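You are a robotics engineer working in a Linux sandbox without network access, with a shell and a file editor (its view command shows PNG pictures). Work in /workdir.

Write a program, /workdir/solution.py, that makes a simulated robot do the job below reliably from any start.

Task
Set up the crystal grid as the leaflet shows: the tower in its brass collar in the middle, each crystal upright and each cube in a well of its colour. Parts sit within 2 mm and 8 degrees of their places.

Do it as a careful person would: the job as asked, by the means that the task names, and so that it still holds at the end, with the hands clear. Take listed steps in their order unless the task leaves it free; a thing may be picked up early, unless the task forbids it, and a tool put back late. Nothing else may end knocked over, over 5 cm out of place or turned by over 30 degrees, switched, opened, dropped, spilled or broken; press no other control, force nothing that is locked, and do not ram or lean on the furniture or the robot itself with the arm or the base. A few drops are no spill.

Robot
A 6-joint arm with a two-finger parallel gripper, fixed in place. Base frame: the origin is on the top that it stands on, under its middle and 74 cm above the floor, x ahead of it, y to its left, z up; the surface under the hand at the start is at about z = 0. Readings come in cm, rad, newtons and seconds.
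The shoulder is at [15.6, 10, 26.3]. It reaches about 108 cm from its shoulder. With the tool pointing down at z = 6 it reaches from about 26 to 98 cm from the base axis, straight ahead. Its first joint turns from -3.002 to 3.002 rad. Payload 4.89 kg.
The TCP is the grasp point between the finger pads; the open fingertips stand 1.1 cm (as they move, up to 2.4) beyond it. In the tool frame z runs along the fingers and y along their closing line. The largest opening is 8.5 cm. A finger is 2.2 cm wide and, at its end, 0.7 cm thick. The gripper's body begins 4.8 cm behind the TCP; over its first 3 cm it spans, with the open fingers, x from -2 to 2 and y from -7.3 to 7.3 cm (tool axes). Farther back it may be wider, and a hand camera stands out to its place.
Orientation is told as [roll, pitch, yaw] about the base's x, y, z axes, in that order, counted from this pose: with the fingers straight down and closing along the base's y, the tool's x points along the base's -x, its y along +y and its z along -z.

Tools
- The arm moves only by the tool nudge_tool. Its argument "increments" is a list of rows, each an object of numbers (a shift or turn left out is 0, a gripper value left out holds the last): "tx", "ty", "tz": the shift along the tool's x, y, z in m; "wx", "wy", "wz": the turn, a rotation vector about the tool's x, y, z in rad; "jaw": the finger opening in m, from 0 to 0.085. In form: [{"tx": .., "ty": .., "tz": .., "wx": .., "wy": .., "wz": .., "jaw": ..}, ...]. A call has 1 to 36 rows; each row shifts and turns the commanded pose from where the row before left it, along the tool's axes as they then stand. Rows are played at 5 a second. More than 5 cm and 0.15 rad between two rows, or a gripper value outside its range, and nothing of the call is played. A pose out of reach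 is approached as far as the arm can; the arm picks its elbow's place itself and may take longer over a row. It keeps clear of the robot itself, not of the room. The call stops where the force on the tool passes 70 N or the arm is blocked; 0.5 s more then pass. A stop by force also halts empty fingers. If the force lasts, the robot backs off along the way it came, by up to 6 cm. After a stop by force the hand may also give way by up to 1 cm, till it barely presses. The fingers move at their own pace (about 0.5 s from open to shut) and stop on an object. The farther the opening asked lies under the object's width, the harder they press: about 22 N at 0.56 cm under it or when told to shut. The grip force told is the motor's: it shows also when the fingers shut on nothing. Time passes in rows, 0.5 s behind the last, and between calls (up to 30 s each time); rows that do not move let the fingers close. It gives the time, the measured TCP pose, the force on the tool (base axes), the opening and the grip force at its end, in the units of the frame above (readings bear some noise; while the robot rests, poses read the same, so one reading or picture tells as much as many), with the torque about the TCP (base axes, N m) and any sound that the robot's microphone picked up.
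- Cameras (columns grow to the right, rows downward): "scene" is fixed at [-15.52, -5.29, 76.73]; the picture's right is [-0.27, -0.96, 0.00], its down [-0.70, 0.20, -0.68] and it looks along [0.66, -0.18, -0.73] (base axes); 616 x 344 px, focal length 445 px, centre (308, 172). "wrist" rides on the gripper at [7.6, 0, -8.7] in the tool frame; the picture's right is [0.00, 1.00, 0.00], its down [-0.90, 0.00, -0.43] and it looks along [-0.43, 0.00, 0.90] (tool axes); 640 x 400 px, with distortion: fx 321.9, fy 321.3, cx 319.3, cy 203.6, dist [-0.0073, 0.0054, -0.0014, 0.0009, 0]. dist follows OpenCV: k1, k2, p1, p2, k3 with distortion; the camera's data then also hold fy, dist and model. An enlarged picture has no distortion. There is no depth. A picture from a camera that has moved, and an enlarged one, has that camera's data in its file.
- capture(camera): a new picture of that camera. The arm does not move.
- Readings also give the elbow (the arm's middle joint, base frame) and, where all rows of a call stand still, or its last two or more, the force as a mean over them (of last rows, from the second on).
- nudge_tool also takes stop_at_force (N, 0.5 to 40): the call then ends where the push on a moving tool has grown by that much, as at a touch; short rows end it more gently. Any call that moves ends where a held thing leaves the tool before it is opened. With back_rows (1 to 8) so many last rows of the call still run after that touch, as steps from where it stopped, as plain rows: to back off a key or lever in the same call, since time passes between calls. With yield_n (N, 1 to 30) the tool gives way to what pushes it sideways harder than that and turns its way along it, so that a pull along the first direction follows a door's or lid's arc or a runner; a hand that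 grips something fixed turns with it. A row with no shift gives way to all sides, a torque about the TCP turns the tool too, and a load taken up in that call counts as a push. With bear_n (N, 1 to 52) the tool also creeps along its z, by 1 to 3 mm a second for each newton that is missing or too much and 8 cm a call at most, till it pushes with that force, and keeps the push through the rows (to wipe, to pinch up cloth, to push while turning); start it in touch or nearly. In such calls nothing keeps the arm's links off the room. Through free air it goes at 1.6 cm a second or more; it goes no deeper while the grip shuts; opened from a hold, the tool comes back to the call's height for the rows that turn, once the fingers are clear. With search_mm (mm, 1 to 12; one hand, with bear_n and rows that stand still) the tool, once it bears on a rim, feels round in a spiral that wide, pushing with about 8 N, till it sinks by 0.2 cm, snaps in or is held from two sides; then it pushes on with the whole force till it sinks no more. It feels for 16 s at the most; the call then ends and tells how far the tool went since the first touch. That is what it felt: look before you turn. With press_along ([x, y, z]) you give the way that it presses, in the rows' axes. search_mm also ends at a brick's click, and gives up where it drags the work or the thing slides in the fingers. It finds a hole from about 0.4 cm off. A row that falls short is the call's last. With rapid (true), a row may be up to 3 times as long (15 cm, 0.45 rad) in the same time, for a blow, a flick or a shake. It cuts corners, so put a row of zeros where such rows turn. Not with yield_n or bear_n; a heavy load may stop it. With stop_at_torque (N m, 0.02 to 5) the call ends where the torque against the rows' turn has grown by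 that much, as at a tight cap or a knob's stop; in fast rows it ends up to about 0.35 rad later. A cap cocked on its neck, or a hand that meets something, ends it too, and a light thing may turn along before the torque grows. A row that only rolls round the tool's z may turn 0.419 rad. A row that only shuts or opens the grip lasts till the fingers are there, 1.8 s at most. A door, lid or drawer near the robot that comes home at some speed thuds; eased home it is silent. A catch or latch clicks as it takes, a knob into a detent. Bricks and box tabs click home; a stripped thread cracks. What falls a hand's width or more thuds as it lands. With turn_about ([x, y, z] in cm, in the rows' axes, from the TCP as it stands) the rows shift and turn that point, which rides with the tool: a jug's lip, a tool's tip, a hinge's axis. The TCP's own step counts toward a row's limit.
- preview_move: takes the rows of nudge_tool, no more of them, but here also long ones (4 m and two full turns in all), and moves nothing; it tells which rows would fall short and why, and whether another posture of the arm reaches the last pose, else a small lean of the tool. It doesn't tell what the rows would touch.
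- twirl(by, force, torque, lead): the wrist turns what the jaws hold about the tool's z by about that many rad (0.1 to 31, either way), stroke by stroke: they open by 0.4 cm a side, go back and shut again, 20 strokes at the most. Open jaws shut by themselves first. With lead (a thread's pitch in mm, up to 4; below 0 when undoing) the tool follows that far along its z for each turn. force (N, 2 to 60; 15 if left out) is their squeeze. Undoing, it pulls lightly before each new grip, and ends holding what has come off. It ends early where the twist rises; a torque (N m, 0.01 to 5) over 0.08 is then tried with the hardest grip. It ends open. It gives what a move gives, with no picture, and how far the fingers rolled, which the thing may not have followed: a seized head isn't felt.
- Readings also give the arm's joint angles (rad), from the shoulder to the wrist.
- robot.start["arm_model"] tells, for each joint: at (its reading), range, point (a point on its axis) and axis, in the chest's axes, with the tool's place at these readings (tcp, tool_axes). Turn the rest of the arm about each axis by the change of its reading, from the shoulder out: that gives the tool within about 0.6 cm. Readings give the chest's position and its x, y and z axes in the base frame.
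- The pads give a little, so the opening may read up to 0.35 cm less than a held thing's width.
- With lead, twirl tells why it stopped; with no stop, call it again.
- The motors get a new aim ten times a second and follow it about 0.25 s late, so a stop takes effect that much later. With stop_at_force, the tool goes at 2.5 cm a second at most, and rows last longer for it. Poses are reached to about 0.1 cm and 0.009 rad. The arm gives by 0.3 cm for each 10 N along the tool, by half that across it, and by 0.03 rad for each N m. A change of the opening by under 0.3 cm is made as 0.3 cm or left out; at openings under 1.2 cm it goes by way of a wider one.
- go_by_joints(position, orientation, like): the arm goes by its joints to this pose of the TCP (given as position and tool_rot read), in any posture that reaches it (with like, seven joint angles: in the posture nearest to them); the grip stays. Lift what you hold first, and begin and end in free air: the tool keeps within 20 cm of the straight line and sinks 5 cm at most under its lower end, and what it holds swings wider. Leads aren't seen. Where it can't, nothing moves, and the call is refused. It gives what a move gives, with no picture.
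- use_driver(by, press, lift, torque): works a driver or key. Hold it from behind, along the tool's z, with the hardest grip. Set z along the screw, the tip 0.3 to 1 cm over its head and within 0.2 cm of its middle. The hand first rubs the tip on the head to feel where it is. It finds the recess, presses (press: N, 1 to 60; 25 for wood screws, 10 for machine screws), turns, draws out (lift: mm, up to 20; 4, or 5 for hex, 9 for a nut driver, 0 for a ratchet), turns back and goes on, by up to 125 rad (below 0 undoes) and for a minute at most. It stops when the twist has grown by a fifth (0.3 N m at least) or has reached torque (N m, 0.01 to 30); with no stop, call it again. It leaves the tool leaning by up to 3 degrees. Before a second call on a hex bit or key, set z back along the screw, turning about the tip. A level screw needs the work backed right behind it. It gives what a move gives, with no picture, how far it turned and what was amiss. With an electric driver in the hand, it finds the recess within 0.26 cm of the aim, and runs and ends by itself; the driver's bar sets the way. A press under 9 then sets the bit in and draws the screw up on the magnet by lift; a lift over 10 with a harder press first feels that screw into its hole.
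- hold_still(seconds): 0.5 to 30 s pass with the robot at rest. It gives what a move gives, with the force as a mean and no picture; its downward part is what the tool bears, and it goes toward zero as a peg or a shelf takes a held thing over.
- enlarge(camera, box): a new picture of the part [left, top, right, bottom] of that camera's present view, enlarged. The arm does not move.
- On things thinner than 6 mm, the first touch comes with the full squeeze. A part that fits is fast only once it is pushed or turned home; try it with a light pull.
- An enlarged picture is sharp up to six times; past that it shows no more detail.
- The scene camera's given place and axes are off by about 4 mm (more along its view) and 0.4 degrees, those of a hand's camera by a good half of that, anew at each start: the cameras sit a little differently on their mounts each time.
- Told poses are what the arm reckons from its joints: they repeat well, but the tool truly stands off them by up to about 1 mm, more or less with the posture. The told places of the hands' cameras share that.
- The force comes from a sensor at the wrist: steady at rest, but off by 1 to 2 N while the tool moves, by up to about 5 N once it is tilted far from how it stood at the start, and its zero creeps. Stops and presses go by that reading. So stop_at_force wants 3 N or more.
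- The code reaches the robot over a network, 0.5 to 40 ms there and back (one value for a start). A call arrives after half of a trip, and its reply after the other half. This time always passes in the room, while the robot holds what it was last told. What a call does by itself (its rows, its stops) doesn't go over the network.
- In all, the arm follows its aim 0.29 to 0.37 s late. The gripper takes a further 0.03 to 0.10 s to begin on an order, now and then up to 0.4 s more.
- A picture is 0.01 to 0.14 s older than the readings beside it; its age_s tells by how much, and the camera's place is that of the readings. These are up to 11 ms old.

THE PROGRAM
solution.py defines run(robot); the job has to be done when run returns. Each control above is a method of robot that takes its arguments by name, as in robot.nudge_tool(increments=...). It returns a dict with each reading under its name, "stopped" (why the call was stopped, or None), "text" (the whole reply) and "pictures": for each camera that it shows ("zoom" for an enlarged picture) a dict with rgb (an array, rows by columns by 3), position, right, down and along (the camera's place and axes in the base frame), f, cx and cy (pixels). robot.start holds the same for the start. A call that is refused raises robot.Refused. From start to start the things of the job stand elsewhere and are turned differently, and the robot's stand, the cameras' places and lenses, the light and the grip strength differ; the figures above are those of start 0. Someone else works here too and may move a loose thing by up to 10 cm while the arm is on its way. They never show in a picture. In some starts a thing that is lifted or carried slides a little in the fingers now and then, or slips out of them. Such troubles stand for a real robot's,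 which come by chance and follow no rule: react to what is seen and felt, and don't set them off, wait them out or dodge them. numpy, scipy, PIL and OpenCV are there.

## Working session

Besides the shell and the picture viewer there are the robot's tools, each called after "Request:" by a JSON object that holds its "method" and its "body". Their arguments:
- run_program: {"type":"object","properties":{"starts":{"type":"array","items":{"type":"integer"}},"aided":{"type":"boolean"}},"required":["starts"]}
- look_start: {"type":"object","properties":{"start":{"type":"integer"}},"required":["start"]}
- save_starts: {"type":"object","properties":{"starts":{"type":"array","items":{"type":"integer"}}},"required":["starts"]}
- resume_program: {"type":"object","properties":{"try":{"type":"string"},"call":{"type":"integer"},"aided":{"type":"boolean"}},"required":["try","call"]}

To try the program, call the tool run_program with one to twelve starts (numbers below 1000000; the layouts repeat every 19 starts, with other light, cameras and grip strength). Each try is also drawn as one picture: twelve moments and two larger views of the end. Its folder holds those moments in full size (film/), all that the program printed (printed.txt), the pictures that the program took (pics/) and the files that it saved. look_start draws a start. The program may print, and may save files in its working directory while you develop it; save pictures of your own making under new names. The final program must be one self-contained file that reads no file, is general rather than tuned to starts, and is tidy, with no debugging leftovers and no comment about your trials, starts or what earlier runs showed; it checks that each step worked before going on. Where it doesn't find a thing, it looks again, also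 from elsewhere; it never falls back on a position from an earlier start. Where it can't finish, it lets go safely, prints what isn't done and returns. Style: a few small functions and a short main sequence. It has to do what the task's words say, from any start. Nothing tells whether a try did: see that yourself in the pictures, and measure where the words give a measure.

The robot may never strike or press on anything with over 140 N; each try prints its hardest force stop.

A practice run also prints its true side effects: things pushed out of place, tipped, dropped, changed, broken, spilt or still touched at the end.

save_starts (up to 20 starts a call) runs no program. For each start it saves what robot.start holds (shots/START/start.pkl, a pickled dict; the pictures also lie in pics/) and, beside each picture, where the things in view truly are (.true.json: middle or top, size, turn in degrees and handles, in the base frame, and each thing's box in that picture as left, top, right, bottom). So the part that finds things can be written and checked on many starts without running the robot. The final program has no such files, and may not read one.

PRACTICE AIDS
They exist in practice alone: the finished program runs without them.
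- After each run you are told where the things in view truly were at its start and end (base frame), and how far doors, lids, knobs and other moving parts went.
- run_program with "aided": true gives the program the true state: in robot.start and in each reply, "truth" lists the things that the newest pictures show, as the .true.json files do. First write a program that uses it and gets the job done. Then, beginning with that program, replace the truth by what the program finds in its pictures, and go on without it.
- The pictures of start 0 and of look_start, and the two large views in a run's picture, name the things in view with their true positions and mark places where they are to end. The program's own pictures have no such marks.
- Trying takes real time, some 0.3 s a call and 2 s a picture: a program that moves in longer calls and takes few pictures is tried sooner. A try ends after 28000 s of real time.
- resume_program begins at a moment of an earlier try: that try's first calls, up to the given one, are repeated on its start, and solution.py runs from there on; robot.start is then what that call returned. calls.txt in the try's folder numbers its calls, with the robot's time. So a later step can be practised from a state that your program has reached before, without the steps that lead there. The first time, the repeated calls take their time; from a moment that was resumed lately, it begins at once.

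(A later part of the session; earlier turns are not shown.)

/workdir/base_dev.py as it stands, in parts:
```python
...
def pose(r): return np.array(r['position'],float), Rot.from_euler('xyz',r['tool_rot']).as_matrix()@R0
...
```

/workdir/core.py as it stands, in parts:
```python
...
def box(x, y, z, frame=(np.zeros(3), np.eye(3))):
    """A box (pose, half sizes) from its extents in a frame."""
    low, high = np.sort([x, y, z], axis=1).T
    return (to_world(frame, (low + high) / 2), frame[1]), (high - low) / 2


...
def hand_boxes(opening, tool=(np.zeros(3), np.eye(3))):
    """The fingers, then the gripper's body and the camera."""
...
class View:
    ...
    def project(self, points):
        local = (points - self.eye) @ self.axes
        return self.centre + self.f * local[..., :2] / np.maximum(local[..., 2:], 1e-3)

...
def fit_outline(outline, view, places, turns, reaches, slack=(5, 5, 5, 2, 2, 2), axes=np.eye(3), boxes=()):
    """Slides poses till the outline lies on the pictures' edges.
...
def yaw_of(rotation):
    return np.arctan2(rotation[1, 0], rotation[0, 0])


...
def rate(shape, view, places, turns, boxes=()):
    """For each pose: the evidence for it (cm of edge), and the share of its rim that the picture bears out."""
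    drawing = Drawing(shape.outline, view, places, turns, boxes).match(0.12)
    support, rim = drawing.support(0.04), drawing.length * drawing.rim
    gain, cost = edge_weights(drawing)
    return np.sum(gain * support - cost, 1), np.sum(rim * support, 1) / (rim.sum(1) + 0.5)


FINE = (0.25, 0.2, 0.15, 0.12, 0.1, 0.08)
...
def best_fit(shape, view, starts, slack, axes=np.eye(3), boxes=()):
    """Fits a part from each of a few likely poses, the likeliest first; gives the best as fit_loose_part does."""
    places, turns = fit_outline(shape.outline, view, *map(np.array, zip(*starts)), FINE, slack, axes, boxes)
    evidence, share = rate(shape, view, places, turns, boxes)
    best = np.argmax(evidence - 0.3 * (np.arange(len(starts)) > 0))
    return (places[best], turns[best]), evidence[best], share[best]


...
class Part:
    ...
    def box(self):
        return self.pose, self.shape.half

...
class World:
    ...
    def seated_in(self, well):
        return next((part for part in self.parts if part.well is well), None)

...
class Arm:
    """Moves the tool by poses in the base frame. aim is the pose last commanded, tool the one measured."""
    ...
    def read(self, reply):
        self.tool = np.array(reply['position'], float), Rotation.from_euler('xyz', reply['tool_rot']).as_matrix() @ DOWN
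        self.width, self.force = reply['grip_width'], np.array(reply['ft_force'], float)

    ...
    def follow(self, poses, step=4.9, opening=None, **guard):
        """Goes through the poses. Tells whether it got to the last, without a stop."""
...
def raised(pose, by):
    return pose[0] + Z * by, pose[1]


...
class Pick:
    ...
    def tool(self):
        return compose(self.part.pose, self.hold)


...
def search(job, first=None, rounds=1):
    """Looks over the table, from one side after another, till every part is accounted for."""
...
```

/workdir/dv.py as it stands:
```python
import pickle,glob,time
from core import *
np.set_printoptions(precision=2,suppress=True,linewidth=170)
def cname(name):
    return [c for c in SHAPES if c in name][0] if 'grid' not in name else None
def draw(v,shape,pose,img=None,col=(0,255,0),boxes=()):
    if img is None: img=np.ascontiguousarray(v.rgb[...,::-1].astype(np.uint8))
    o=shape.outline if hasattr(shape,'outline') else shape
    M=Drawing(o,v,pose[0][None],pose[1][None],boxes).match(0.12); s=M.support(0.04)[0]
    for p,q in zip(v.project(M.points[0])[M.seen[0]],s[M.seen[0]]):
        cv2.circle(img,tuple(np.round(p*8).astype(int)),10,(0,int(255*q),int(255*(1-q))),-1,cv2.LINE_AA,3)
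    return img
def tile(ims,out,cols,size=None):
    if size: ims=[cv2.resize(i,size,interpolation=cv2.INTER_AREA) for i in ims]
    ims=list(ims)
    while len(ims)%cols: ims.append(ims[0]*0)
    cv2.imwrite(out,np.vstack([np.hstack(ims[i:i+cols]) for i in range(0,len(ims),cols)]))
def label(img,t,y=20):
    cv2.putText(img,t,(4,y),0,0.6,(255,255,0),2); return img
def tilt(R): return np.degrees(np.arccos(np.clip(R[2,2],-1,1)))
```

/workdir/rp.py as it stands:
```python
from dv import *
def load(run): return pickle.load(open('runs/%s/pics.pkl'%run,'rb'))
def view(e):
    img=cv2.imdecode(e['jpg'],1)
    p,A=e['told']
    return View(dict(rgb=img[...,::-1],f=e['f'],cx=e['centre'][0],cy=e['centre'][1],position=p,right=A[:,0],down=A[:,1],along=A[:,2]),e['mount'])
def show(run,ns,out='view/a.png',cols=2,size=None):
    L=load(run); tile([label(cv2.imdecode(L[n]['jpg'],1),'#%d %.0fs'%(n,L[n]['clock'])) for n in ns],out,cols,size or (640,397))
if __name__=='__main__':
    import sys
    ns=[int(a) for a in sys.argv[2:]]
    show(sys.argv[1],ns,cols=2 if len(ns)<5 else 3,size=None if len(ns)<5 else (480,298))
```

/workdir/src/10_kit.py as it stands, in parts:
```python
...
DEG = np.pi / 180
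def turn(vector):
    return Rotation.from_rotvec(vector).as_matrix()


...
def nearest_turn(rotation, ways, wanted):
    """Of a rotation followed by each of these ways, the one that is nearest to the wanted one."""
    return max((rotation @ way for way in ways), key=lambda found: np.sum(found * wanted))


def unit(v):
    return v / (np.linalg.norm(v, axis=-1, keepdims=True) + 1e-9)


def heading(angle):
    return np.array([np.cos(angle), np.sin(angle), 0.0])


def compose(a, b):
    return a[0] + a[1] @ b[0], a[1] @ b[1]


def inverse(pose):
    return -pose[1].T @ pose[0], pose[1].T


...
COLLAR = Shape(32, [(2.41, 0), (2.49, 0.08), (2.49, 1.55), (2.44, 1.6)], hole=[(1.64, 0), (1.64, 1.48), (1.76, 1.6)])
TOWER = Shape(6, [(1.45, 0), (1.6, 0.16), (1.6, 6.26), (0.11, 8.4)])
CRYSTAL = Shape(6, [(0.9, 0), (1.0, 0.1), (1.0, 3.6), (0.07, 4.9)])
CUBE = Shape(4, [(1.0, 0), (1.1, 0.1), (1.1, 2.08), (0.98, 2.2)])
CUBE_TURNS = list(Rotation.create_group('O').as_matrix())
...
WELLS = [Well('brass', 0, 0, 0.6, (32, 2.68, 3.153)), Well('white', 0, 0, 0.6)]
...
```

```bash
cd /workdir && cat > t_seat.py <<'EOF'
from rp import *
import re,sys
def judge(shape,zoom,seat,boxes):
    shifts=[np.zeros(3)]+[0.09*heading(a) for a in np.arange(4)*np.pi/2]
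    fitA=best_fit(shape,zoom,[(seat[0]+s,turn(Z*yaw)@seat[1]) for s in shifts for yaw in (0,-0.06,0.06)],(0.06,0.06,0.03,0.01,0.01,0.05),boxes=boxes)
    leans=[turn(heading(a)*lean) for lean in (0.2,0.4) for a in yaw_of(seat[1])+np.arange(12)*np.pi/6]
    starts=[(seat[0]+Z*up,seat[1]) for up in (0.6,0.9)]
    foot=seat[0]-Z*shape.height/2
    starts+=[(foot+Z*(shape.width/2*np.linalg.norm(R[2,:2]))+R@(seat[0]-foot),R@seat[1]) for R in leans]
    P,T=fit_outline(shape.outline,zoom,*map(np.array,zip(*starts)),FINE,(0.06,0.06,0.03,0.02,0.02,0.1),boxes=boxes)
    ev,sh=rate(shape,zoom,P,T,boxes)
    off=(P[:,2]-seat[0][2]>0.4)|((T@seat[1].T)[:,2,2]<np.cos(0.13))
    return fitA, ev[off].max(initial=-9)
res=[]
for run in sys.argv[1:]:
    L=load(run)
    for l in open('runs/%s/log.txt'%run):
        m=re.search(r'seat #(\d+) (\w+) (True|False)',l)
        if not m: continue
        e=L[int(m[1])]; v=view(e); W=World(e['plate'])
        for c,p,w in e['parts']:
            q=Part(c,p); q.well=None if w is None else WELLS[w]; W.parts.append(q)
        part=min([p for p in W.parts if p.well and p.colour==m[2]],key=lambda p:np.linalg.norm(v.project(p.pose[0])-v.size/2)); well=part.well; shape=part.shape
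        if shape is COLLAR and W.seated_in(WELLS[1]): continue
        seat=W.seat(well)
        if shape is CUBE: seat=seat[0],nearest_turn(seat[1],CUBE_TURNS,part.pose[1])
        if shape is COLLAR: seat=seat[0],turn(Z*yaw_of(part.pose[1]))
        sunk=box((-4,4),(-4,4),(-3,-0.03),compose(W.ground.plate,well.pose))
        boxes=W.ground.fixtures+hand_boxes(e['width'],e['tool'])[:-3]+[p.box() for p in W.parts if p is not part]+[sunk]
        (pose,ev,sh),alt=judge(shape,v,seat,boxes)
        (p2,ev2,sh2),alt2=judge(shape,v,raised(seat,-well.depth),boxes)
        obl=np.degrees(np.arccos(unit(v.eye-seat[0])[2]))
        res.append((run,m[1],m[2],shape.height,ev,sh,alt,ev2,sh2,alt2,obl,np.linalg.norm((pose[0]-seat[0])[:2]),np.linalg.norm(v.eye-seat[0]),np.linalg.norm((p2[0]-seat[0])[:2])))
pickle.dump(res,open('seat.pkl','wb'))
for h in (1.6,8.4,4.9,2.2):
    r=np.array([x[4:] for x in res if abs(x[3]-h)<0.01]); q=[0,2,10,50,90,100]
    print(h,len(r),'share',np.percentile(r[:,1],q),'margin',np.percentile(r[:,0]-r[:,2],q),'moved',np.percentile(r[:,7],q),'\n    raised: share',np.percentile(r[:,4],q),'margin',np.percentile(r[:,3]-r[:,5],q),'moved',np.percentile(r[:,9],q))
for x in [x for x in res if x[5]<0.6 or x[4]-x[6]<-1.2][:25]: print(x[:3],np.array(x[4:]))
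EOF
time python t_seat.py 007_start0 007_start3 008_start1 008_start11 008_start17 008_start2 008_start4 008_start5
```

```text
1.6 10 share [0.58 0.59 0.65 0.78 0.86 0.88] margin [ 3.02  3.51  5.48  8.    9.2  11.33] moved [0.03 0.03 0.06 0.08 0.11 0.11] 
    raised: share [0.4  0.41 0.44 0.47 0.51 0.56] margin [-16.02 -15.69 -14.35 -12.29 -11.28 -10.25] moved [0.03 0.03 0.05 0.12 0.21 0.23]
8.4 16 share [0.86 0.86 0.87 0.9  0.92 0.94] margin [4.8  5.42 7.06 7.53 8.14 8.44] moved [0.02 0.02 0.02 0.05 0.11 0.15] 
    raised: share [0.37 0.37 0.41 0.49 0.53 0.56] margin [-10.04  -9.93  -9.65  -9.08  -7.07  -6.62] moved [0.   0.01 0.02 0.09 0.17 0.18]
4.9 96 share [0.74 0.79 0.82 0.85 0.88 0.9 ] margin [-0.46  2.02  2.96  3.98  4.79  6.02] moved [0.   0.01 0.01 0.04 0.06 0.08] 
    raised: share [0.11 0.28 0.39 0.48 0.53 0.59] margin [-7.15 -6.73 -6.28 -4.85 -4.23 -2.56] moved [0.   0.   0.01 0.04 0.09 0.13]
2.2 103 share [0.47 0.61 0.78 0.87 0.91 0.93] margin [-2.67 -1.11  1.08  3.07  4.49  5.16] moved [0.   0.01 0.02 0.05 0.08 0.16] 
    raised: share [0.2  0.26 0.32 0.51 0.69 0.82] margin [-7.93 -6.95 -6.53 -4.87 -2.26  0.48] moved [0.   0.01 0.02 0.09 0.16 0.19]
('007_start3', '28', 'brass') [19.63  0.58  8.3   7.72  0.5  19.68 26.92  0.08 30.26  0.23]
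('008_start5', '153', 'teal') [ 2.14  0.47  4.81  1.75  0.41  3.36 20.04  0.06 27.64  0.04]
('008_start5', '157', 'teal') [ 2.5   0.52  4.13  1.79  0.33  2.52 35.74  0.06 31.99  0.05]
real	1m54.076s
user	1m53.385s
sys	0m0.266s
```

```bash
cd /workdir && python -c "
import pickle,numpy as np
np.set_printoptions(precision=2,suppress=True,linewidth=200)
res=pickle.load(open('seat.pkl','rb'))
for x in res:
    if (x[0]=='008_start5' and x[2]=='teal') or x[4]-x[6]<1 : print(x[:3],np.array(x[4:]))
"; grep -n "teal" runs/008_start5/log.txt | cut -c1-200 | tail -20
```

```text
('007_start0', '126', 'yellow') [ 7.52  0.75  7.53  4.94  0.66  7.3  10.17  0.04 26.45  0.08]
('007_start3', '116', 'pink') [ 5.85  0.82  5.35  1.19  0.5   5.94 17.18  0.06 26.79  0.05]
('007_start3', '121', 'red') [ 7.36  0.73  8.31  5.08  0.65  7.54 10.21  0.01 27.17  0.1 ]
('008_start11', '153', 'red') [ 6.46  0.84  5.57  3.32  0.6   6.29  9.48  0.02 21.32  0.08]
('008_start11', '164', 'orange') [ 6.7   0.89  5.71  3.76  0.52  6.84  7.73  0.01 26.31  0.05]
('008_start17', '163', 'green') [ 6.85  0.61  6.52  4.84  0.79  7.05 14.78  0.04 27.07  0.17]
('008_start2', '56', 'pink') [ 4.33  0.77  4.8   1.84  0.39  4.39 10.6   0.   21.3   0.13]
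('008_start2', '179', 'yellow') [ 7.39  0.74  7.36  5.    0.76  7.73 10.01  0.06 26.5   0.09]
('008_start4', '139', 'red') [ 7.88  0.85  6.93  4.29  0.54  7.95 10.57  0.05 26.98  0.15]
('008_start5', '107', 'teal') [ 5.09  0.87  3.98  4.53  0.71  4.06 16.24  0.09 22.17  0.04]
('008_start5', '153', 'teal') [ 2.14  0.47  4.81  1.75  0.41  3.36 20.04  0.06 27.64  0.04]
('008_start5', '157', 'teal') [ 2.5   0.52  4.13  1.79  0.33  2.52 35.74  0.06 31.99  0.05]
('008_start5', '159', 'teal') [ 4.2   0.65  5.32  2.57  0.42  4.53 41.16  0.16 34.54  0.11]
6:   2.5       truth teal stone cube [30.7, -20.1, 1.7] tilt 45
19:  12.6   scan #3 missing {'teal', 'purple', 'brass', 'red', 'pink', 'blue'}
23:  18.5    id #14 teal [ 30.7 -20.    1.5] -> teal [ 30.64 -20.08   1.72] y136 t45 top[-0.1  0.7  0.7] 2.2:8/0.87
35:  33.0       truth teal stone cube [30.7, -20.1, 1.7] tilt 44
180: 269.5 PLAN teal [ 30.64 -20.08   1.72] y136 t45 top[-0.1  0.7  0.7] well [ 48.5 -24.1   3.1] cost 3.5/0.9 pick [ 30.84 -18.86   4.05] y123 t20 top[-0.2 -0.3 -0.9] place [ 48.46 -23.15   5.59] y-9
181: 273.9    id #101 teal [ 30.6 -20.1   1.7] -> teal [ 30.78 -20.16   1.76] y132 t38 top[0.  0.6 0.8] 2.2:6/0.94
185: 280.0   took teal w 2.2
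186: 285.3       truth teal stone cube [48.4, -24.0, 10.7] tilt 1
197: 299.6       truth teal stone cube [48.5, -24.0, 3.4] tilt 23
198: 299.6    seat #107 teal True [-0.17  0.06  0.11] [ -0.89   2.27 179.49] ev 6.2 sh 0.85
281: 406.1    seat #153 teal False [ 0.   -0.1   0.59] [   1.89   -3.47 -170.79] ev 3.7 sh 0.54
286: 410.5    seat #157 teal False [-0.02  0.02  0.4 ] [   2.57   -1.57 -171.51] ev 4.7 sh 0.71
289: 418.1    seat #159 teal True [-0.   -0.04  0.22] [  0.65   5.2  174.46] ev 5.4 sh 0.75
```

```bash
cd /workdir && sed -n 180,199p runs/008_start5/log.txt | cut -c1-200; python rp.py 008_start5 102 103 104 107 153 159
```

```text
 269.5 PLAN teal [ 30.64 -20.08   1.72] y136 t45 top[-0.1  0.7  0.7] well [ 48.5 -24.1   3.1] cost 3.5/0.9 pick [ 30.84 -18.86   4.05] y123 t20 top[-0.2 -0.3 -0.9] place [ 48.46 -23.15   5.59] y-90 t3
 273.9    id #101 teal [ 30.6 -20.1   1.7] -> teal [ 30.78 -20.16   1.76] y132 t38 top[0.  0.6 0.8] 2.2:6/0.94
 273.9   scan #100 missing 
 278.8    follow True {'stop_at_force': 6} err [-0.    0.02 -0.07] F [-0.8  0.8 -0.7] w 3.8
 280.0    grip #102 True [ 0.03 -0.07  0.  ] [-0.03 -0.01 -0.1 ] ev 5.1 sh 0.90 w 2.2
 280.0   took teal w 2.2
 285.3       truth teal stone cube [48.4, -24.0, 10.7] tilt 1
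 285.3    hand #103 True [ 0.24  0.   -0.34] [ 0.4  11.16 -0.35] ev 4.0 sh 0.70 w 2.2
 285.3    plate #103 True [-0.04 -0.03  0.05] 0.000 sh 0.94
 287.1    hand #104 True [-0.12  0.01  0.28] [ 0.61 -1.72 -0.48] ev 3.9 sh 0.61 w 2.2
 287.1    plate #104 True [-0.01  0.03 -0.04] 0.001 sh 0.93
 290.1    STOP stopped in row 7: the force on the tool changed by as much a [ 48.5  -23.51   6.23] F [1.4 0.5 0.3] w 2.2
 290.1    follow False {'stop_at_force': 8} err [ 0.11 -0.01  0.78] F [1.3 0.  0.9] w 2.2
 292.1    hand #105 True [-0.36  0.03  0.75] [ 0.24 19.56  0.31] ev 4.8 sh 0.73 w 2.2
 292.1    plate #105 True [ 0.   -0.01  0.01] 0.000 sh 0.93
 296.2    follow True {'stop_at_force': 11} err [-0.03 -0.07  0.05] F [0.6 0.2 0.4] w 2.2
 296.2   insert True
 299.6       truth teal stone cube [48.5, -24.0, 3.4] tilt 23
 299.6    seat #107 teal True [-0.17  0.06  0.11] [ -0.89   2.27 179.49] ev 6.2 sh 0.85
 299.6 PLAN red [ 25.77 -37.38   2.  ] y37 t0 well [ 39.8 -38.9   3.1] cost 0.2/0.0 pick [ 25.77 -37.38   4.28] y-143 t0 place [ 39.8  -38.88   5.4 ] y-150 t0 open 3.8000000000000003
```

View /workdir/view/a.png

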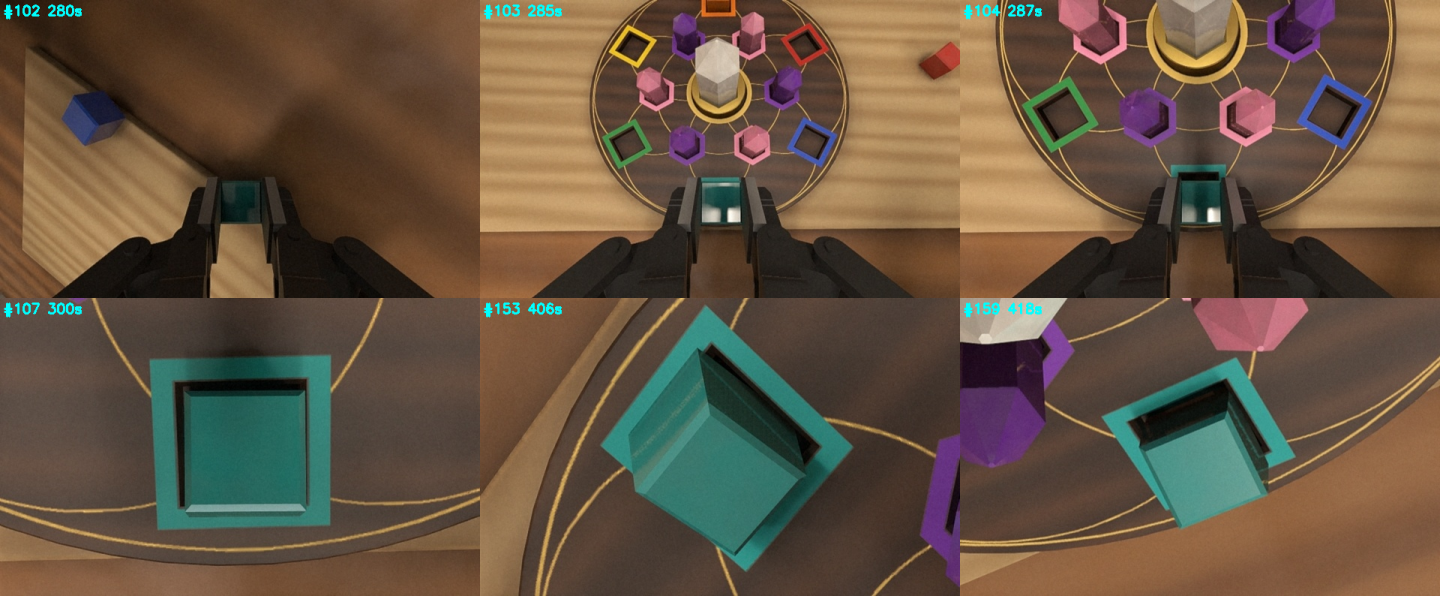

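```bash
cd /workdir && cat > t_hand2.py <<'EOF'
from rp import *
import re,sys
from multiprocessing import Pool
def cands(shape,view,tool,held,width):
    place, rotation = compose(tool, held)
    closing = tool[1][:, 1]
    ahead = unit(np.cross(closing, Z))
    axes = np.column_stack([ahead, closing, np.cross(ahead, closing)])
    boxes=hand_boxes(width + 0.1, tool)[:6]
    starts = [(place - axes[:, 2] * s, turn(closing * p) @ rotation) for s in (0, 0.3, -0.3, 0.6, 0.9, 1.3) for p in (0, 0.15, -0.15, 0.35, -0.35)]
    P,T=fit_outline(shape.outline,view,*map(np.array,zip(*starts)),FINE,(0.03,0.03,0.15,0.02,0.02,0.05),axes,boxes)
    ev,sh=rate(shape,view,P,T,boxes)
    return P,T,ev,sh,(P-place)@axes,Rotation.from_matrix(T@rotation.T).as_rotvec()@axes
def one(run):
    L=load(run); out=[]
    for l in open('runs/%s/log.txt'%run):
        m=re.search(r'(grip|hand) #(\d+) (\w+) \[(.*?)\] \[(.*?)\]',l)
        if not m: continue
        e=L[int(m[2])]; d=np.array(m[4].split(),float); r=np.array(m[5].split(),float)
        shape=[s for s in (COLLAR,TOWER,CRYSTAL,CUBE) if abs(s.height-e['load'][0])<0.01][0]
        t=min(e['truth'],key=lambda t:np.linalg.norm(np.array(t['centre'])-e['tool'][0]-1.5*e['tool'][1][:,2]))
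        if m[1]=='grip':
            held=e['load'][1][0]+d,turn(r*DEG)@e['load'][1][1]; bias=compose(e['tool'],held)[0]-t['centre']; bias=bias@e['tool'][1]; continue
        P,T,ev,sh,dp,dr=cands(shape,view(e),e['tool'],held,e['width'])
        sc=ev-0.5*np.minimum(np.abs(dp[:,2])/0.2,1)-7*np.abs(dr[:,1]); b=sc.argmax()
        if sh[b]>0.5: held=compose(inverse(e['tool']),(P[b],T[b]))
        now=compose(e['tool'],held)
        err=(now[0]-t['centre'])@e['tool'][1]-bias; tl=np.degrees(np.arccos(min(abs(now[1][2,2]),1)))
        out.append((run,m[2],t['name'][:8],err,tl,t['tilt'],dp[b],dr[b,1]/DEG,ev[0],ev[b],ev.max(),sh[b]))
    return out
res=sum(Pool(2).map(one,sys.argv[1:]),[])
print(len(res),'err sd',np.std([x[3] for x in res],0))
for x in res:
    if np.linalg.norm(x[3])>0.22 or abs(x[4]-x[5])>3 or abs(x[7])>3 or abs(x[6][2])>0.3 or x[11]<0.55: print(*x[:4],'tilt %.0f/%.0f'%x[4:6],x[6],'p %.0f ev0 %.1f ev %.1f max %.1f sh %.2f'%x[7:])
EOF
time python t_hand2.py 008_start1 008_start11 008_start17 008_start2 008_start4 008_start5 008_start6 008_start9
```

```text
272 err sd [0.06 0.05 0.08]
008_start1 29 white qu [-0.08  0.02 -0.02] tilt 0/0 [ 0.    0.   -0.32] p 0 ev0 4.9 ev 10.9 max 10.9 sh 0.89
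008_start2 35 white qu [ 0.33 -0.08 -0.4 ] tilt 1/2 [-0.03  0.01  0.34] p -0 ev0 6.7 ev 7.0 max 7.0 sh 0.74
008_start2 53 pink cry [-0.13 -0.03  0.29] tilt 9/11 [-0.   -0.   -1.39] p -9 ev0 2.5 ev 5.5 max 5.5 sh 0.74
008_start2 54 pink cry [-0.15  0.04  0.2 ] tilt 0/2 [-0.   -0.    0.03] p -0 ev0 6.4 ev 6.4 max 6.4 sh 0.73
008_start2 133 green st [ 0.12  0.13 -0.15] tilt 0/1 [0.   0.01 0.04] p 0 ev0 7.1 ev 7.1 max 7.1 sh 0.77
008_start5 103 teal sto [-0.05  0.07  0.  ] tilt 0/1 [0.02 0.02 0.01] p 1 ev0 2.8 ev 2.8 max 3.4 sh 0.49
008_start5 104 teal sto [ 0.06  0.1  -0.27] tilt 11/12 [0.01 0.01 0.28] p 0 ev0 3.3 ev 3.8 max 3.8 sh 0.77
008_start6 25 brass co [-0.09  0.03  0.04] tilt 7/7 [0.03 0.02 0.05] p -7 ev0 19.7 ev 23.2 max 23.2 sh 0.81
008_start6 27 brass co [-0.04  0.03 -0.02] tilt 7/7 [ 0.02  0.02 -0.01] p -8 ev0 13.3 ev 23.3 max 23.3 sh 0.81
008_start6 28 brass co [-0.14  0.05  0.03] tilt 0/1 [ 0.03 -0.03 -0.02] p -0 ev0 18.5 ev 18.5 max 18.5 sh 0.54
008_start6 89 pink cry [ 0.1  -0.01 -0.2 ] tilt 1/1 [ 0.02 -0.03  0.15] p -0 ev0 6.7 ev 6.7 max 6.7 sh 0.74
008_start6 96 teal sto [ 0.1   0.01 -0.23] tilt 1/1 [ 0.04 -0.03  0.28] p -0 ev0 2.9 ev 6.2 max 6.2 sh 0.67
real	0m12.163s
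user	0m22.026s
sys	0m1.188s
```

```bash
cd /workdir && sed -n '/PLAN brass/,/PLAN white/p' runs/008_start6/log.txt | cut -c1-200; grep -h -A14 "took brass" runs/00[78]*/log.txt | grep -E "follow|insert|seat" | cut -c1-150
```

```text
  21.6 PLAN brass [ 41.95 -25.5    1.71] y-90 t0 well [39.   3.5  2.9] cost 0.5/0.0 pick [ 41.95 -25.5    3.89] y100 t0 place [38.98  3.53  5.08] y160 t0 open 6.58
  27.6    id #21 brass [ 41.9 -25.5   1.7] -> brass [ 41.99 -25.46   1.74] y30 t0 1.6:30/0.93
  27.6   scan #20 missing 
  32.3    follow True {'stop_at_force': 6} err [ 0.07 -0.01  0.  ] F [0.2 0.1 1. ] w 6.6
  34.3    grip #22 True [0.04 0.01 0.  ] [-0.03  0.26 -0.08] ev 24.2 sh 0.83 w 5.02
  34.3   took brass w 5.02
  37.8    hand #23 True [-0.01  0.03 -0.08] [-0.22  0.91 -0.09] ev 21.5 sh 0.74 w 5.02
  37.8    plate #23 True [ 0.02 -0.01 -0.  ] 0.000 sh 0.95
  39.6    hand #24 True [-0.01 -0.01  0.05] [-0.19 -0.8   0.17] ev 22.7 sh 0.79 w 5.02
  39.6    plate #24 True [-0.01  0.    0.02] 0.000 sh 0.95
  43.3    STOP stopped in row 8: the force on the tool changed by as much a [38.96  3.48  5.4 ] F [-0.2 -0.4 -0.7] w 5.02
  43.3    follow False {'stop_at_force': 8} err [-0.04 -0.02  0.41] F [-0.4  0.4  0.4] w 5.02
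  45.5    hand #25 True [-0.02  0.02 -0.06] [ 0.33 -5.93 -0.02] ev 21.7 sh 0.74 w 5.02
  45.5    plate #25 True [ 0.03 -0.02 -0.02] 0.000 sh 0.95
  49.3    STOP stopped in row 9: the force on the tool changed by as much a [39.28  3.37  5.47] F [-0.1 -0.7  0. ] w 5.02
  49.3    follow False {'stop_at_force': 11} err [-0.03 -0.01  0.58] F [-0.3 -0.9  1.6] w 5.02
  51.5    hand #26 True [-0.    0.   -0.13] [-0.73 -4.31  0.81] ev 22.4 sh 0.73 w 5.02
  51.5    plate #26 True [-0.01  0.03  0.04] 0.001 sh 0.95
  55.5    STOP stopped in row 10: the force on the tool changed by as much  [39.3   3.37  5.21] F [ 0.5 -1.  -0.4] w 5.02
  55.5    follow False {'stop_at_force': 14} err [-0.08 -0.1   0.43] F [-0.3 -1.3  1.3] w 5.02
  57.8    hand #27 True [-0.01  0.03 -0.02] [-0.62 -6.94 -0.3 ] ev 24.4 sh 0.80 w 5.02
  57.8    plate #27 True [ 0.01  0.01 -0.  ] 0.000 sh 0.95
  63.0    follow True {'stop_at_force': 17} err [-0.01  0.    0.35] F [-3.4 -0.3 11.1] w 5.02
  64.1   insert False
  67.9    hand #28 True [-0.02 -0.03 -0.  ] [-0.04 -0.05 -0.07] ev 17.7 sh 0.57 w 5.02
  71.8    STOP stopped in row 8: the force on the tool changed by as much a [11.65 33.46  2.79] F [ 1.7  0.5 -0.8] w 5.02
  71.8    follow False {'stop_at_force': 3.5} err [0.05 0.03 0.41] F [0.5 0.8 1.5] w 5.02
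  75.5    id #30 brass [11.1 33.7  0.9] -> brass [11.16 33.66  0.71] y-30 t0 1.6:27/0.80
  75.5   scan #29 missing 
  75.5 PLAN brass [11.16 33.66  0.71] y-30 t0 well [39.   3.5  2.9] cost 0.1/0.0 pick [11.16 33.66  2.89] y-180 t0 place [39.02  3.54  5.11] y120 t0 open 6.58
  78.3    id #32 brass [11.2 33.7  0.7] -> brass [11.18 33.67  0.8 ] y-90 t0 1.6:30/0.88
  78.3   scan #31 missing 
  83.3    follow True {'stop_at_force': 6} err [ 0.02 -0.01  0.09] F [0.  0.3 0.7] w 6.63
  84.6    grip #33 True [-0.01  0.07 -0.  ] [-0.01 -0.06 -0.  ] ev 24.8 sh 0.83 w 4.95
  84.6   took brass w 4.95
  89.5    hand #34 True [ 0.01 -0.03  0.11] [ 0.12 -0.82  0.1 ] ev 21.9 sh 0.69 w 4.95
  89.5    plate #34 True [-0.03 -0.01 -0.04] 0.000 sh 0.95
  91.2    hand #35 True [ 0.02  0.02 -0.03] [-0.33  0.22 -0.5 ] ev 20.8 sh 0.68 w 4.95
  91.2    plate #35 True [0.04 0.   0.01] 0.000 sh 0.95
  95.2    follow True {'stop_at_force': 8} err [-0.02 -0.03  0.04] F [-0.1  0.  -0.1] w 4.95
  95.2   insert True
  98.7    seat #37 brass True [-0.04 -0.07  0.1 ] [ 0.35  0.28 -0.45] ev 24.5 sh 0.90
  98.7 PLAN white [32.28 30.15  5.1 ] y-1 t0 well [39.   3.6  6.3] cost 0.2/0.0 pick [32.28 30.15  6.22] y149 t0 place [38.96  3.57  7.42] y119 t0 open 4.800000000000001
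  36.4    follow False {'stop_at_force': 8} err [ 0.   -0.07  0.3 ] F [ 0.3 -0.4  1.1] w 5.0
  36.4   insert True
  39.8    seat #24 brass True [0.01 0.08 0.26] [-0.05 -0.17 -0.01] ev 21.8 sh 0.90
  46.7    follow True {'stop_at_force': 6} err [ 0.01 -0.03 -0.06] F [ 0.4 -0.7  0.1] w 4.83
  39.9    follow False {'stop_at_force': 8} err [-0.   -0.04  0.34] F [0.1 0.4 1.6] w 4.96
  39.9   insert True
  43.5    seat #24 brass False [-0.03  0.06  0.31] [ 0.52 -0.38  0.15] ev 20.9 sh 0.76
  45.1    seat #26 brass False [-0.01  0.08  0.3 ] [ 1.57 -1.58  0.22] ev 20.1 sh 0.80
  47.9    seat #28 brass True [0.05 0.07 0.16] [-1.03 -0.06  0.04] ev 20.1 sh 0.63
  40.5    follow True {'stop_at_force': 8} err [ 0.03 -0.03  0.09] F [-0.3  0.6  3. ] w 5.0
  40.5   insert True
  44.6    seat #25 brass True [-0.05  0.06  0.08] [ 0.56 -0.3   0.04] ev 23.2 sh 0.90
  52.1    follow True {'stop_at_force': 6} err [-0.01 -0.05  0.1 ] F [-0.8  0.4  0.7] w 4.81
  39.0    follow True {'stop_at_force': 8} err [-0.01 -0.04  0.09] F [ 0.  -0.3  4. ] w 4.96
  39.0   insert True
  42.7    seat #25 brass True [-0.04  0.05  0.1 ] [ 0.22 -0.23  0.01] ev 24.0 sh 0.91
  50.1    follow True {'stop_at_force': 6} err [-0.05 -0.06  0.02] F [0.1 0.7 0.2] w 4.79
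  37.9    follow True {'stop_at_force': 8} err [ 0.01 -0.04  0.09] F [ 0.  -0.2  1.2] w 4.99
  37.9   insert True
  41.3    seat #25 brass True [-0.01  0.02  0.08] [-0.59 -1.07 -0.39] ev 22.0 sh 0.85
  48.5    follow True {'stop_at_force': 6} err [ 0.01  0.04 -0.02] F [ 0.1  0.3 -0.3] w 4.84
  40.0    follow True {'stop_at_force': 8} err [ 0.02 -0.    0.11] F [-0.7  1.2  4.1] w 4.98
  40.0   insert True
  44.4    seat #25 brass True [-0.05  0.04  0.1 ] [ 0.42 -0.21  0.03] ev 22.1 sh 0.79
  53.8    follow True {'stop_at_force': 6} err [ 0.02  0.04 -0.04] F [ 0.3 -0.3  0.1] w 5.32
  46.8    follow True {'stop_at_force': 8} err [0.01 0.02 0.03] F [ 0.3  0.1 -0.2] w 5.0
  46.8   insert True
  50.3    seat #27 brass True [-0.04 -0.11  0.05] [0.23 0.27 0.2 ] ev 23.0 sh 0.93
  57.6    follow True {'stop_at_force': 6} err [ 0.04 -0.04  0.01] F [-0.2 -0.1 -0.3] w 4.81
  38.4    follow True {'stop_at_force': 8} err [ 0.05 -0.03  0.09] F [0.4 0.5 1.4] w 4.96
  38.4   insert True
  41.8    seat #25 brass True [-0.13  0.    0.08] [ 0.05 -0.25  0.5 ] ev 22.9 sh 0.83
  49.0    follow True {'stop_at_force': 6} err [-0.   -0.01 -0.07] F [-0.9  0.6  0. ] w 4.8
  43.3    follow False {'stop_at_force': 8} err [-0.04 -0.02  0.41] F [-0.4  0.4  0.4] w 5.02
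  49.3    follow False {'stop_at_force': 11} err [-0.03 -0.01  0.58] F [-0.3 -0.9  1.6] w 5.02
  55.5    follow False {'stop_at_force': 14} err [-0.08 -0.1   0.43] F [-0.3 -1.3  1.3] w 5.02
  95.2    follow True {'stop_at_force': 8} err [-0.02 -0.03  0.04] F [-0.1  0.  -0.1] w 4.95
  95.2   insert True
  98.7    seat #37 brass True [-0.04 -0.07  0.1 ] [ 0.35  0.28 -0.45] ev 24.5 sh 0.90
 106.2    follow True {'stop_at_force': 6} err [ 0.01 -0.   -0.02] F [-0.5 -0.5  0.1] w 4.79
  41.5    follow True {'stop_at_force': 8} err [0.04 0.   0.07] F [ 0.  -0.4  0.3] w 5.01
  41.5   insert True
  45.0    seat #26 brass True [-0.08  0.02  0.04] [-0.5  -0.95  0.19] ev 22.3 sh 0.84
  52.3    follow True {'stop_at_force': 6} err [ 0.02 -0.01 -0.  ] F [0.1 0.1 0. ] w 4.79
```

```bash
cd /workdir && sed -n '30,62p' runs/008_start6/calls.txt | cut -c1-170; cat runs/009_start1/solution.py | tail -50
```

```text
30 24.1 s enlarge
31 24.8 s preview_move
32 24.8 s preview_move
33 27.6 s nudge_tool
34 27.6 s enlarge
35 27.7 s enlarge
36 29.4 s nudge_tool
37 32.3 s nudge_tool
38 34.3 s nudge_tool
39 34.4 s enlarge
40 34.5 s preview_move
41 37.8 s nudge_tool
42 37.8 s enlarge
43 39.6 s nudge_tool
44 39.7 s enlarge
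45 41.1 s nudge_tool
46 43.3 s nudge_tool
47 44.4 s nudge_tool
48 45.5 s nudge_tool
49 45.5 s enlarge
50 47.0 s nudge_tool
51 49.3 s nudge_tool
52 50.4 s nudge_tool
53 51.5 s nudge_tool
54 51.6 s enlarge
55 53.0 s nudge_tool
56 55.5 s nudge_tool
57 56.6 s nudge_tool
58 57.8 s nudge_tool
59 57.8 s enlarge
60 59.2 s nudge_tool
61 61.9 s nudge_tool
62 63.0 s hold_still


def feasible(job, plan):
    """Whether there is a way for the whole plan, and the arm can follow it."""
    world, pick = job.world, plan.pick
    tool, place = pick.tool(), compose(plan.goal, pick.hold)
    there = next(routes(world, job.arm.aim, backed(tool, HOVER), max(pick.opening, job.arm.width)), None)
    parts, world.parts = world.parts, [part for part in world.parts if part is not pick.part]
    onward = next(routes(world, tool, raised(place, 8), pick.width, (pick.part.shape, inverse(pick.hold))), None)
    world.parts = parts
    if there is None or onward is None:
        return False
    return job.arm.can_follow(there[::-4][::-1] + [tool] + onward[::-4][::-1] + [place, backed(place, HOVER)])


def run(robot):
    job = Job(robot)
    try:
        measure_plate(job)
    except Trouble as trouble:
        print(f'Nothing is done: {trouble}.')
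        return
    for _ in range(3):
        for step in WELLS[:1], WELLS[1:2], WELLS[2:8], WELLS[8:]:
            fill(job, step)
        inspect(job, WELLS)
        empty = [well.colour for well in WELLS if not job.world.seated_in(well)]
        if not empty:
            return
    print('Not in their wells:', ', '.join(empty))

np.set_printoptions(precision=2, suppress=True, linewidth=200)
def run(robot):
    arm = Arm(robot); top = arm.tool; seat = top[0][2] - 1.4
    def rep(tag, r, t0):
        arm.read(r); arm.aim = arm.tool
        print(tag, 'h %.2f' % (arm.tool[0][2] - seat), (arm.tool[0] - top[0])[:2], 'rot %.1f' % (angle_between(arm.tool[1], top[1]) / DEG), 'F', arm.force, 'M', r['moment'], 't %.1f' % (r['clock'] - t0), (r['stopped'] or '')[:150])
    first = True
    for method in 'search', 'yield':
        for off in (0, 0), (0.15, 0), (-0.2, 0), (0, 0.2), (0.25, -0.25):
            arm.follow([raised(arm.aim, top[0][2] - arm.aim[0][2])]); start = top[0] + np.r_[off, 0], top[1]
            arm.follow([start, raised(start, -0.3)]); t0 = robot.hold_still(seconds=0.5)['clock']
            if method == 'search':
                r = robot.nudge_tool(increments=[{'tz': 0.0}] * 10, bear_n=8, search_mm=3)
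            else:
                r = robot.nudge_tool(increments=[{'tz': 0.0}] * 12, bear_n=6, yield_n=2)
            rep('%s %s' % (method, off), r, t0)
            if first or method == 'yield' and off == (0.15, 0): print(r['text'][:700]); first = False
            r = robot.enlarge(camera='wrist', box=[220, 200, 420, 325])
            print('    ', [(t['centre'], t['tilt'], np.round(t['centre'][2] - arm.tool[0][2], 2)) for t in r['truth'] if np.linalg.norm(np.array(t['centre']) - arm.tool[0]) < 3.5][:1], [t['centre'] for t in r['truth'] if 'plate' in t['name']])
```

```bash
cd /workdir && cp core.py solution.py && cat >> solution.py <<'EOF'

np.set_printoptions(precision=2, suppress=True, linewidth=200)
def run(robot):
    arm = Arm(robot); top = arm.tool; seat = top[0][2] - 1.1
    def rep(tag, r, t0):
        arm.read(r); arm.aim = arm.tool
        z = robot.enlarge(camera='wrist', box=[220, 200, 420, 325])
        print(tag, 'h %.2f' % (arm.tool[0][2] - seat), ((arm.tool[0] - top[0]) @ top[1])[:2], 'F', arm.force, 'M', r['moment'], 't %.1f' % (r['clock'] - t0), (r['stopped'] or '')[:110],
          [(t['centre'], t['tilt']) for t in z['truth'] if 'collar' in t['name'] or 'plate' in t['name']])
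    for off in (0, 0), (0.1, 0), (-0.1, 0), (-0.25, 0), (0, 0.25):
        start = top[0] + top[1] @ np.r_[off, 0], top[1]
        arm.follow([raised(arm.aim, top[0][2] - arm.aim[0][2])])
        arm.follow([start, raised(start, -0.25)])
        for k in range(2):
            t0 = robot.hold_still(seconds=0.5)['clock']
            r = robot.nudge_tool(increments=[{'tz': 0.0}] * 10, bear_n=8, search_mm=3)
            rep('%s %d' % (off, k), r, t0)
            if arm.tool[0][2] - seat < 0.08: break
EOF
```

```text
(no output)
```

Request:
{"method": "resume_program", "body": {"try": "008_start6", "call": 45, "aided": true}}

```text
start 6: the program ran to its end; ended at 115 s after 26 calls; force stops 0; side effects: grid plate is still touched; grid collar is still touched; picture: runs/010_start6/film.png
truly, at the start (base frame, cm): brass collar middle [42.0, -25.5, 1.7], turned -90.0 degrees; white quartz tower middle [32.2, 30.1, 5.1], turned 60.0 degrees; purple crystal point middle [42.2, -14.2, 3.4], turned -4.0 degrees; pink crystal point middle [39.9, -20.3, 3.4], turned -62.0 degrees; purple crystal point middle [38.3, 32.8, 3.4], turned -34.0 degrees; pink crystal point middle [39.1, 20.3, 3.4], turned 138.0 degrees; purple crystal point middle [40.3, 26.7, 3.4], turned 106.0 degrees; pink crystal point middle [40.3, -30.5, 3.4], turned 9.0 degrees; red stone cube middle [35.4, -22.7, 2.0], turned -170.0 degrees; yellow stone cube middle [35.9, 42.3, 1.1], turned -22.0 degrees; green stone cube middle [41.9, 38.0, 2.0], turned 88.0 degrees; teal stone cube middle [30.8, -20.4, 2.0], turned -53.0 degrees; blue stone cube middle [23.7, -24.4, 1.1], turned -59.0 degrees
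truly, at the end (base frame, cm): brass collar middle [39.0, 3.6, 3.5], turned -34.0 degrees; white quartz tower middle [32.2, 30.1, 5.1], turned 60.0 degrees; purple crystal point middle [42.2, -14.2, 3.4], turned -4.0 degrees; pink crystal point middle [39.9, -20.3, 3.4], turned -62.0 degrees; purple crystal point middle [38.3, 32.8, 3.4], turned -34.0 degrees; pink crystal point middle [39.1, 20.3, 3.4], turned 138.0 degrees; purple crystal point middle [40.3, 26.7, 3.4], turned 106.0 degrees; pink crystal point middle [40.3, -30.5, 3.4], turned 9.0 degrees; red stone cube middle [35.4, -22.7, 2.0], turned -170.0 degrees; yellow stone cube middle [35.9, 42.3, 1.1], turned -22.0 degrees; green stone cube middle [41.9, 38.0, 2.0], turned 88.0 degrees; teal stone cube middle [30.8, -20.4, 2.0], turned -53.0 degrees; blue stone cube middle [23.7, -24.4, 1.1], turned -59.0 degrees; crystal grid plate middle [39.1, 3.2, 1.8], turned -91.0 degrees; crystal grid board middle [39.0, 3.5, 0.5], turned -90.0 degrees; crystal grid leaflet middle [63.0, 3.5, 13.3], turned -90.0 degrees
(0, 0) 0 h -0.28 [-0.    0.13] F [ 3.9 -1.9 -1.8] M [-0.14, 0.01, 0.02] t 11.9 stopped in row 10: it sank and bears again, or is held from two sides; the commanded pose is now the measured  [([39.1, 3.6, 2.9], 0), ([39.1, 3.6, 1.8], 0)]
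(0.1, 0) 0 h -0.26 [-0.13 -0.18] F [ 0.9 -3.4 -0.4] M [-0.08, 0.06, 0.03] t 11.3 stopped in row 10: it sank and bears again, or is held from two sides; the commanded pose is now the measured  [([39.1, 3.3, 3.0], 2), ([39.1, 3.2, 1.8], 0)]
(-0.1, 0) 0 h -0.30 [-0.11 -0.16] F [ 0.6 -0.6  0.4] M [-0.03, 0.1, 0.03] t 4.9 stopped in row 10: it sank and bears again, or is held from two sides; the commanded pose is now the measured  [([39.1, 3.3, 3.0], 1), ([39.1, 3.3, 1.8], 0)]
(-0.25, 0) 0 h -0.25 [-0.11 -0.37] F [1.3 1.3 0.6] M [-0.02, 0.14, 0.03] t 9.1 stopped in row 10: it sank and bears again, or is held from two sides; the commanded pose is now the measured  [([39.0, 3.2, 3.1], 5), ([39.1, 3.2, 1.8], 0)]
(0, 0.25) 0 h -0.27 [-0.04  0.09] F [2.8 1.  5.2] M [0.09, 0.11, -0.05] t 18.2  [([39.0, 3.6, 3.5], 1), ([39.1, 3.2, 1.8], 0)]
```

```bash
cd /workdir && cp core.py solution.py && cat >> solution.py <<'EOF'

np.set_printoptions(precision=2, suppress=True, linewidth=200)
def run(robot):
    arm = Arm(robot); top = arm.tool; seat = top[0][2] - 1.1
    def rep(tag, r, t0):
        if r: arm.read(r); arm.aim = arm.tool
        z = robot.enlarge(camera='wrist', box=[220, 200, 420, 325])
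        print(tag, 'h %.2f' % (arm.tool[0][2] - seat), ((arm.tool[0] - top[0]) @ top[1])[:2], 'F', arm.force, 't %.1f' % (z['clock'] - t0), r and (r['stopped'] or '')[18:60],
          [(t['centre'], t['tilt']) for t in z['truth'] if 'collar' in t['name'] or 'plate' in t['name']])
    for off in (0, 0), (-0.15, 0), (0.15, 0), (0, 0.3), (0, -0.2), (0.3, 0):
        start = top[0] + top[1] @ np.r_[off, 0], top[1]
        arm.follow([raised(arm.aim, top[0][2] - arm.aim[0][2])])
        arm.follow([start])
        t0 = robot.hold_still(seconds=0.5)['clock']
        arm.follow([raised(start, -1.25)], step=0.15, stop_at_force=8)
        rep('%s down' % (off,), None, t0)
        for k in range(2):
            if arm.tool[0][2] - seat < 0.15: break
            t0 = robot.hold_still(seconds=0.5)['clock']
            r = robot.nudge_tool(increments=[{'tz': 0.0}] * 10, bear_n=8, search_mm=3)
            rep('   search', r, t0)
EOF
```

```text
(no output)
```

Request:
{"method": "resume_program", "body": {"try": "008_start6", "call": 45, "aided": true}}

```text
start 6: the program crashed; ended at 46 s after 5 calls; force stops 0; side effects: grid collar is still touched; picture: runs/011_start6/film.png
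truly, at the start (base frame, cm): brass collar middle [42.0, -25.5, 1.7], turned -90.0 degrees; white quartz tower middle [32.2, 30.1, 5.1], turned 60.0 degrees; purple crystal point middle [42.2, -14.2, 3.4], turned -4.0 degrees; pink crystal point middle [39.9, -20.3, 3.4], turned -62.0 degrees; purple crystal point middle [38.3, 32.8, 3.4], turned -34.0 degrees; pink crystal point middle [39.1, 20.3, 3.4], turned 138.0 degrees; purple crystal point middle [40.3, 26.7, 3.4], turned 106.0 degrees; pink crystal point middle [40.3, -30.5, 3.4], turned 9.0 degrees; red stone cube middle [35.4, -22.7, 2.0], turned -170.0 degrees; yellow stone cube middle [35.9, 42.3, 1.1], turned -22.0 degrees; green stone cube middle [41.9, 38.0, 2.0], turned 88.0 degrees; teal stone cube middle [30.8, -20.4, 2.0], turned -53.0 degrees; blue stone cube middle [23.7, -24.4, 1.1], turned -59.0 degrees
truly, at the end (base frame, cm): brass collar middle [39.0, 3.5, 3.2], turned -30.0 degrees; white quartz tower middle [32.2, 30.1, 5.1], turned 60.0 degrees; purple crystal point middle [42.2, -14.2, 3.4], turned -4.0 degrees; pink crystal point middle [39.9, -20.3, 3.4], turned -62.0 degrees; purple crystal point middle [38.3, 32.8, 3.4], turned -34.0 degrees; pink crystal point middle [39.1, 20.3, 3.4], turned 138.0 degrees; purple crystal point middle [40.3, 26.7, 3.4], turned 106.0 degrees; pink crystal point middle [40.3, -30.5, 3.4], turned 9.0 degrees; red stone cube middle [35.4, -22.7, 2.0], turned -170.0 degrees; yellow stone cube middle [35.9, 42.3, 1.1], turned -22.0 degrees; green stone cube middle [41.9, 38.0, 2.0], turned 88.0 degrees; teal stone cube middle [30.8, -20.4, 2.0], turned -53.0 degrees; blue stone cube middle [23.7, -24.4, 1.1], turned -59.0 degrees; crystal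 grid plate middle [39.0, 3.5, 1.8], turned -90.0 degrees; crystal grid board middle [39.0, 3.5, 0.5], turned -90.0 degrees; crystal grid leaflet middle [63.0, 3.5, 13.3], turned -90.0 degrees
Traceback (most recent call last):
  File "solution.py", line 1539, in run
    rep('%s down' % (off,), None, t0)
    ~~~^^^^^^^^^^^^^^^^^^^^^^^^^^^^^^
  File "solution.py", line 1531, in rep
    print(tag, 'h %.2f' % (arm.tool[0][2] - seat), ((arm.tool[0] - top[0]) @ top[1])[:2], 'F', arm.force, 't %.1f' % (z['clock'] - t0), r and (r['stopped'] or '')[18:60],
                                                                                                                      ~^^^^^^^^^
KeyError: 'clock'
```

```bash
cd /workdir && sed -i "s/(z\['clock'\] - t0)/(r['clock'] - t0 if r else 0)/" solution.py
```

```text
(no output)
```

Request:
{"method": "resume_program", "body": {"try": "008_start6", "call": 45, "aided": true}}

```text
start 6: the program ran to its end; ended at 116 s after 42 calls; force stops 0; side effects: grid collar is still touched; picture: runs/012_start6/film.png
truly, at the start (base frame, cm): brass collar middle [42.0, -25.5, 1.7], turned -90.0 degrees; white quartz tower middle [32.2, 30.1, 5.1], turned 60.0 degrees; purple crystal point middle [42.2, -14.2, 3.4], turned -4.0 degrees; pink crystal point middle [39.9, -20.3, 3.4], turned -62.0 degrees; purple crystal point middle [38.3, 32.8, 3.4], turned -34.0 degrees; pink crystal point middle [39.1, 20.3, 3.4], turned 138.0 degrees; purple crystal point middle [40.3, 26.7, 3.4], turned 106.0 degrees; pink crystal point middle [40.3, -30.5, 3.4], turned 9.0 degrees; red stone cube middle [35.4, -22.7, 2.0], turned -170.0 degrees; yellow stone cube middle [35.9, 42.3, 1.1], turned -22.0 degrees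; green stone cube middle [41.9, 38.0, 2.0], turned 88.0 degrees; teal stone cube middle [30.8, -20.4, 2.0], turned -53.0 degrees; blue stone cube middle [23.7, -24.4, 1.1], turned -59.0 degrees
truly, at the end (base frame, cm): brass collar middle [38.8, 3.6, 3.3], turned -34.0 degrees; white quartz tower middle [32.2, 30.1, 5.1], turned 60.0 degrees; purple crystal point middle [42.2, -14.2, 3.4], turned -4.0 degrees; pink crystal point middle [39.9, -20.3, 3.4], turned -62.0 degrees; purple crystal point middle [38.3, 32.8, 3.4], turned -34.0 degrees; pink crystal point middle [39.1, 20.3, 3.4], turned 138.0 degrees; purple crystal point middle [40.3, 26.7, 3.4], turned 106.0 degrees; pink crystal point middle [40.3, -30.5, 3.4], turned 9.0 degrees; red stone cube middle [35.4, -22.7, 2.0], turned -170.0 degrees; yellow stone cube middle [35.9, 42.3, 1.1], turned -22.0 degrees; green stone cube middle [41.9, 38.0, 2.0], turned 88.0 degrees; teal stone cube middle [30.8, -20.4, 2.0], turned -53.0 degrees; blue stone cube middle [23.7, -24.4, 1.1], turned -59.0 degrees; crystal grid plate middle [38.7, 3.5, 1.8], turned -90.0 degrees; crystal grid board middle [39.0, 3.5, 0.5], turned -90.0 degrees; crystal grid leaflet middle [63.0, 3.5, 13.3], turned -90.0 degrees
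(0, 0) down h 0.32 [ 0.05 -0.01] F [-1.3  1.1  5.7] t 0.0 None [([39.0, 3.5, 3.2], 7), ([39.0, 3.5, 1.8], 0)]
   search h -0.28 [ 0.19 -0.16] F [-1.6 -1.3 -2.4] t 13.9  it sank and bears again, or is held from  [([38.9, 3.4, 2.9], 0), ([38.8, 3.4, 1.8], 0)]
(-0.15, 0) down h 0.31 [-0.25  0.03] F [ 0.8  0.4 -0.4] t 0.0 None [([39.3, 3.4, 3.5], 0), ([38.8, 3.4, 1.8], 0)]
   search h -0.29 [ 0.21 -0.17] F [ 0.7 -0.3  1.4] t 10.0  it sank and bears again, or is held from  [([38.8, 3.4, 3.0], 3), ([38.8, 3.4, 1.8], 0)]
(0.15, 0) down h 0.19 [0.1  0.01] F [-0.2 -0.6  1. ] t 0.0 None [([38.9, 3.5, 3.5], 3), ([38.8, 3.4, 1.8], 0)]
   search h -0.25 [ 0.32 -0.11] F [0.  5.5 1.2] t 10.0  it sank and bears again, or is held from  [([38.7, 3.5, 3.1], 4), ([38.7, 3.6, 1.8], 0)]
(0, 0.3) down h 0.14 [-0.05  0.24] F [ 0.1 -1.7  6.2] t 0.0 None [([39.2, 3.7, 3.5], 4), ([38.7, 3.5, 1.8], 0)]
(0, -0.2) down h 0.09 [-0.07 -0.2 ] F [-0.6  0.8  5. ] t 0.0 None [([39.0, 3.3, 3.5], 4), ([38.7, 3.5, 1.8], 0)]
(0.3, 0) down h -0.12 [0.28 0.01] F [-0.1 -0.4 -1.2] t 0.0 None [([38.8, 3.6, 3.3], 4), ([38.7, 3.5, 1.8], 0)]
```

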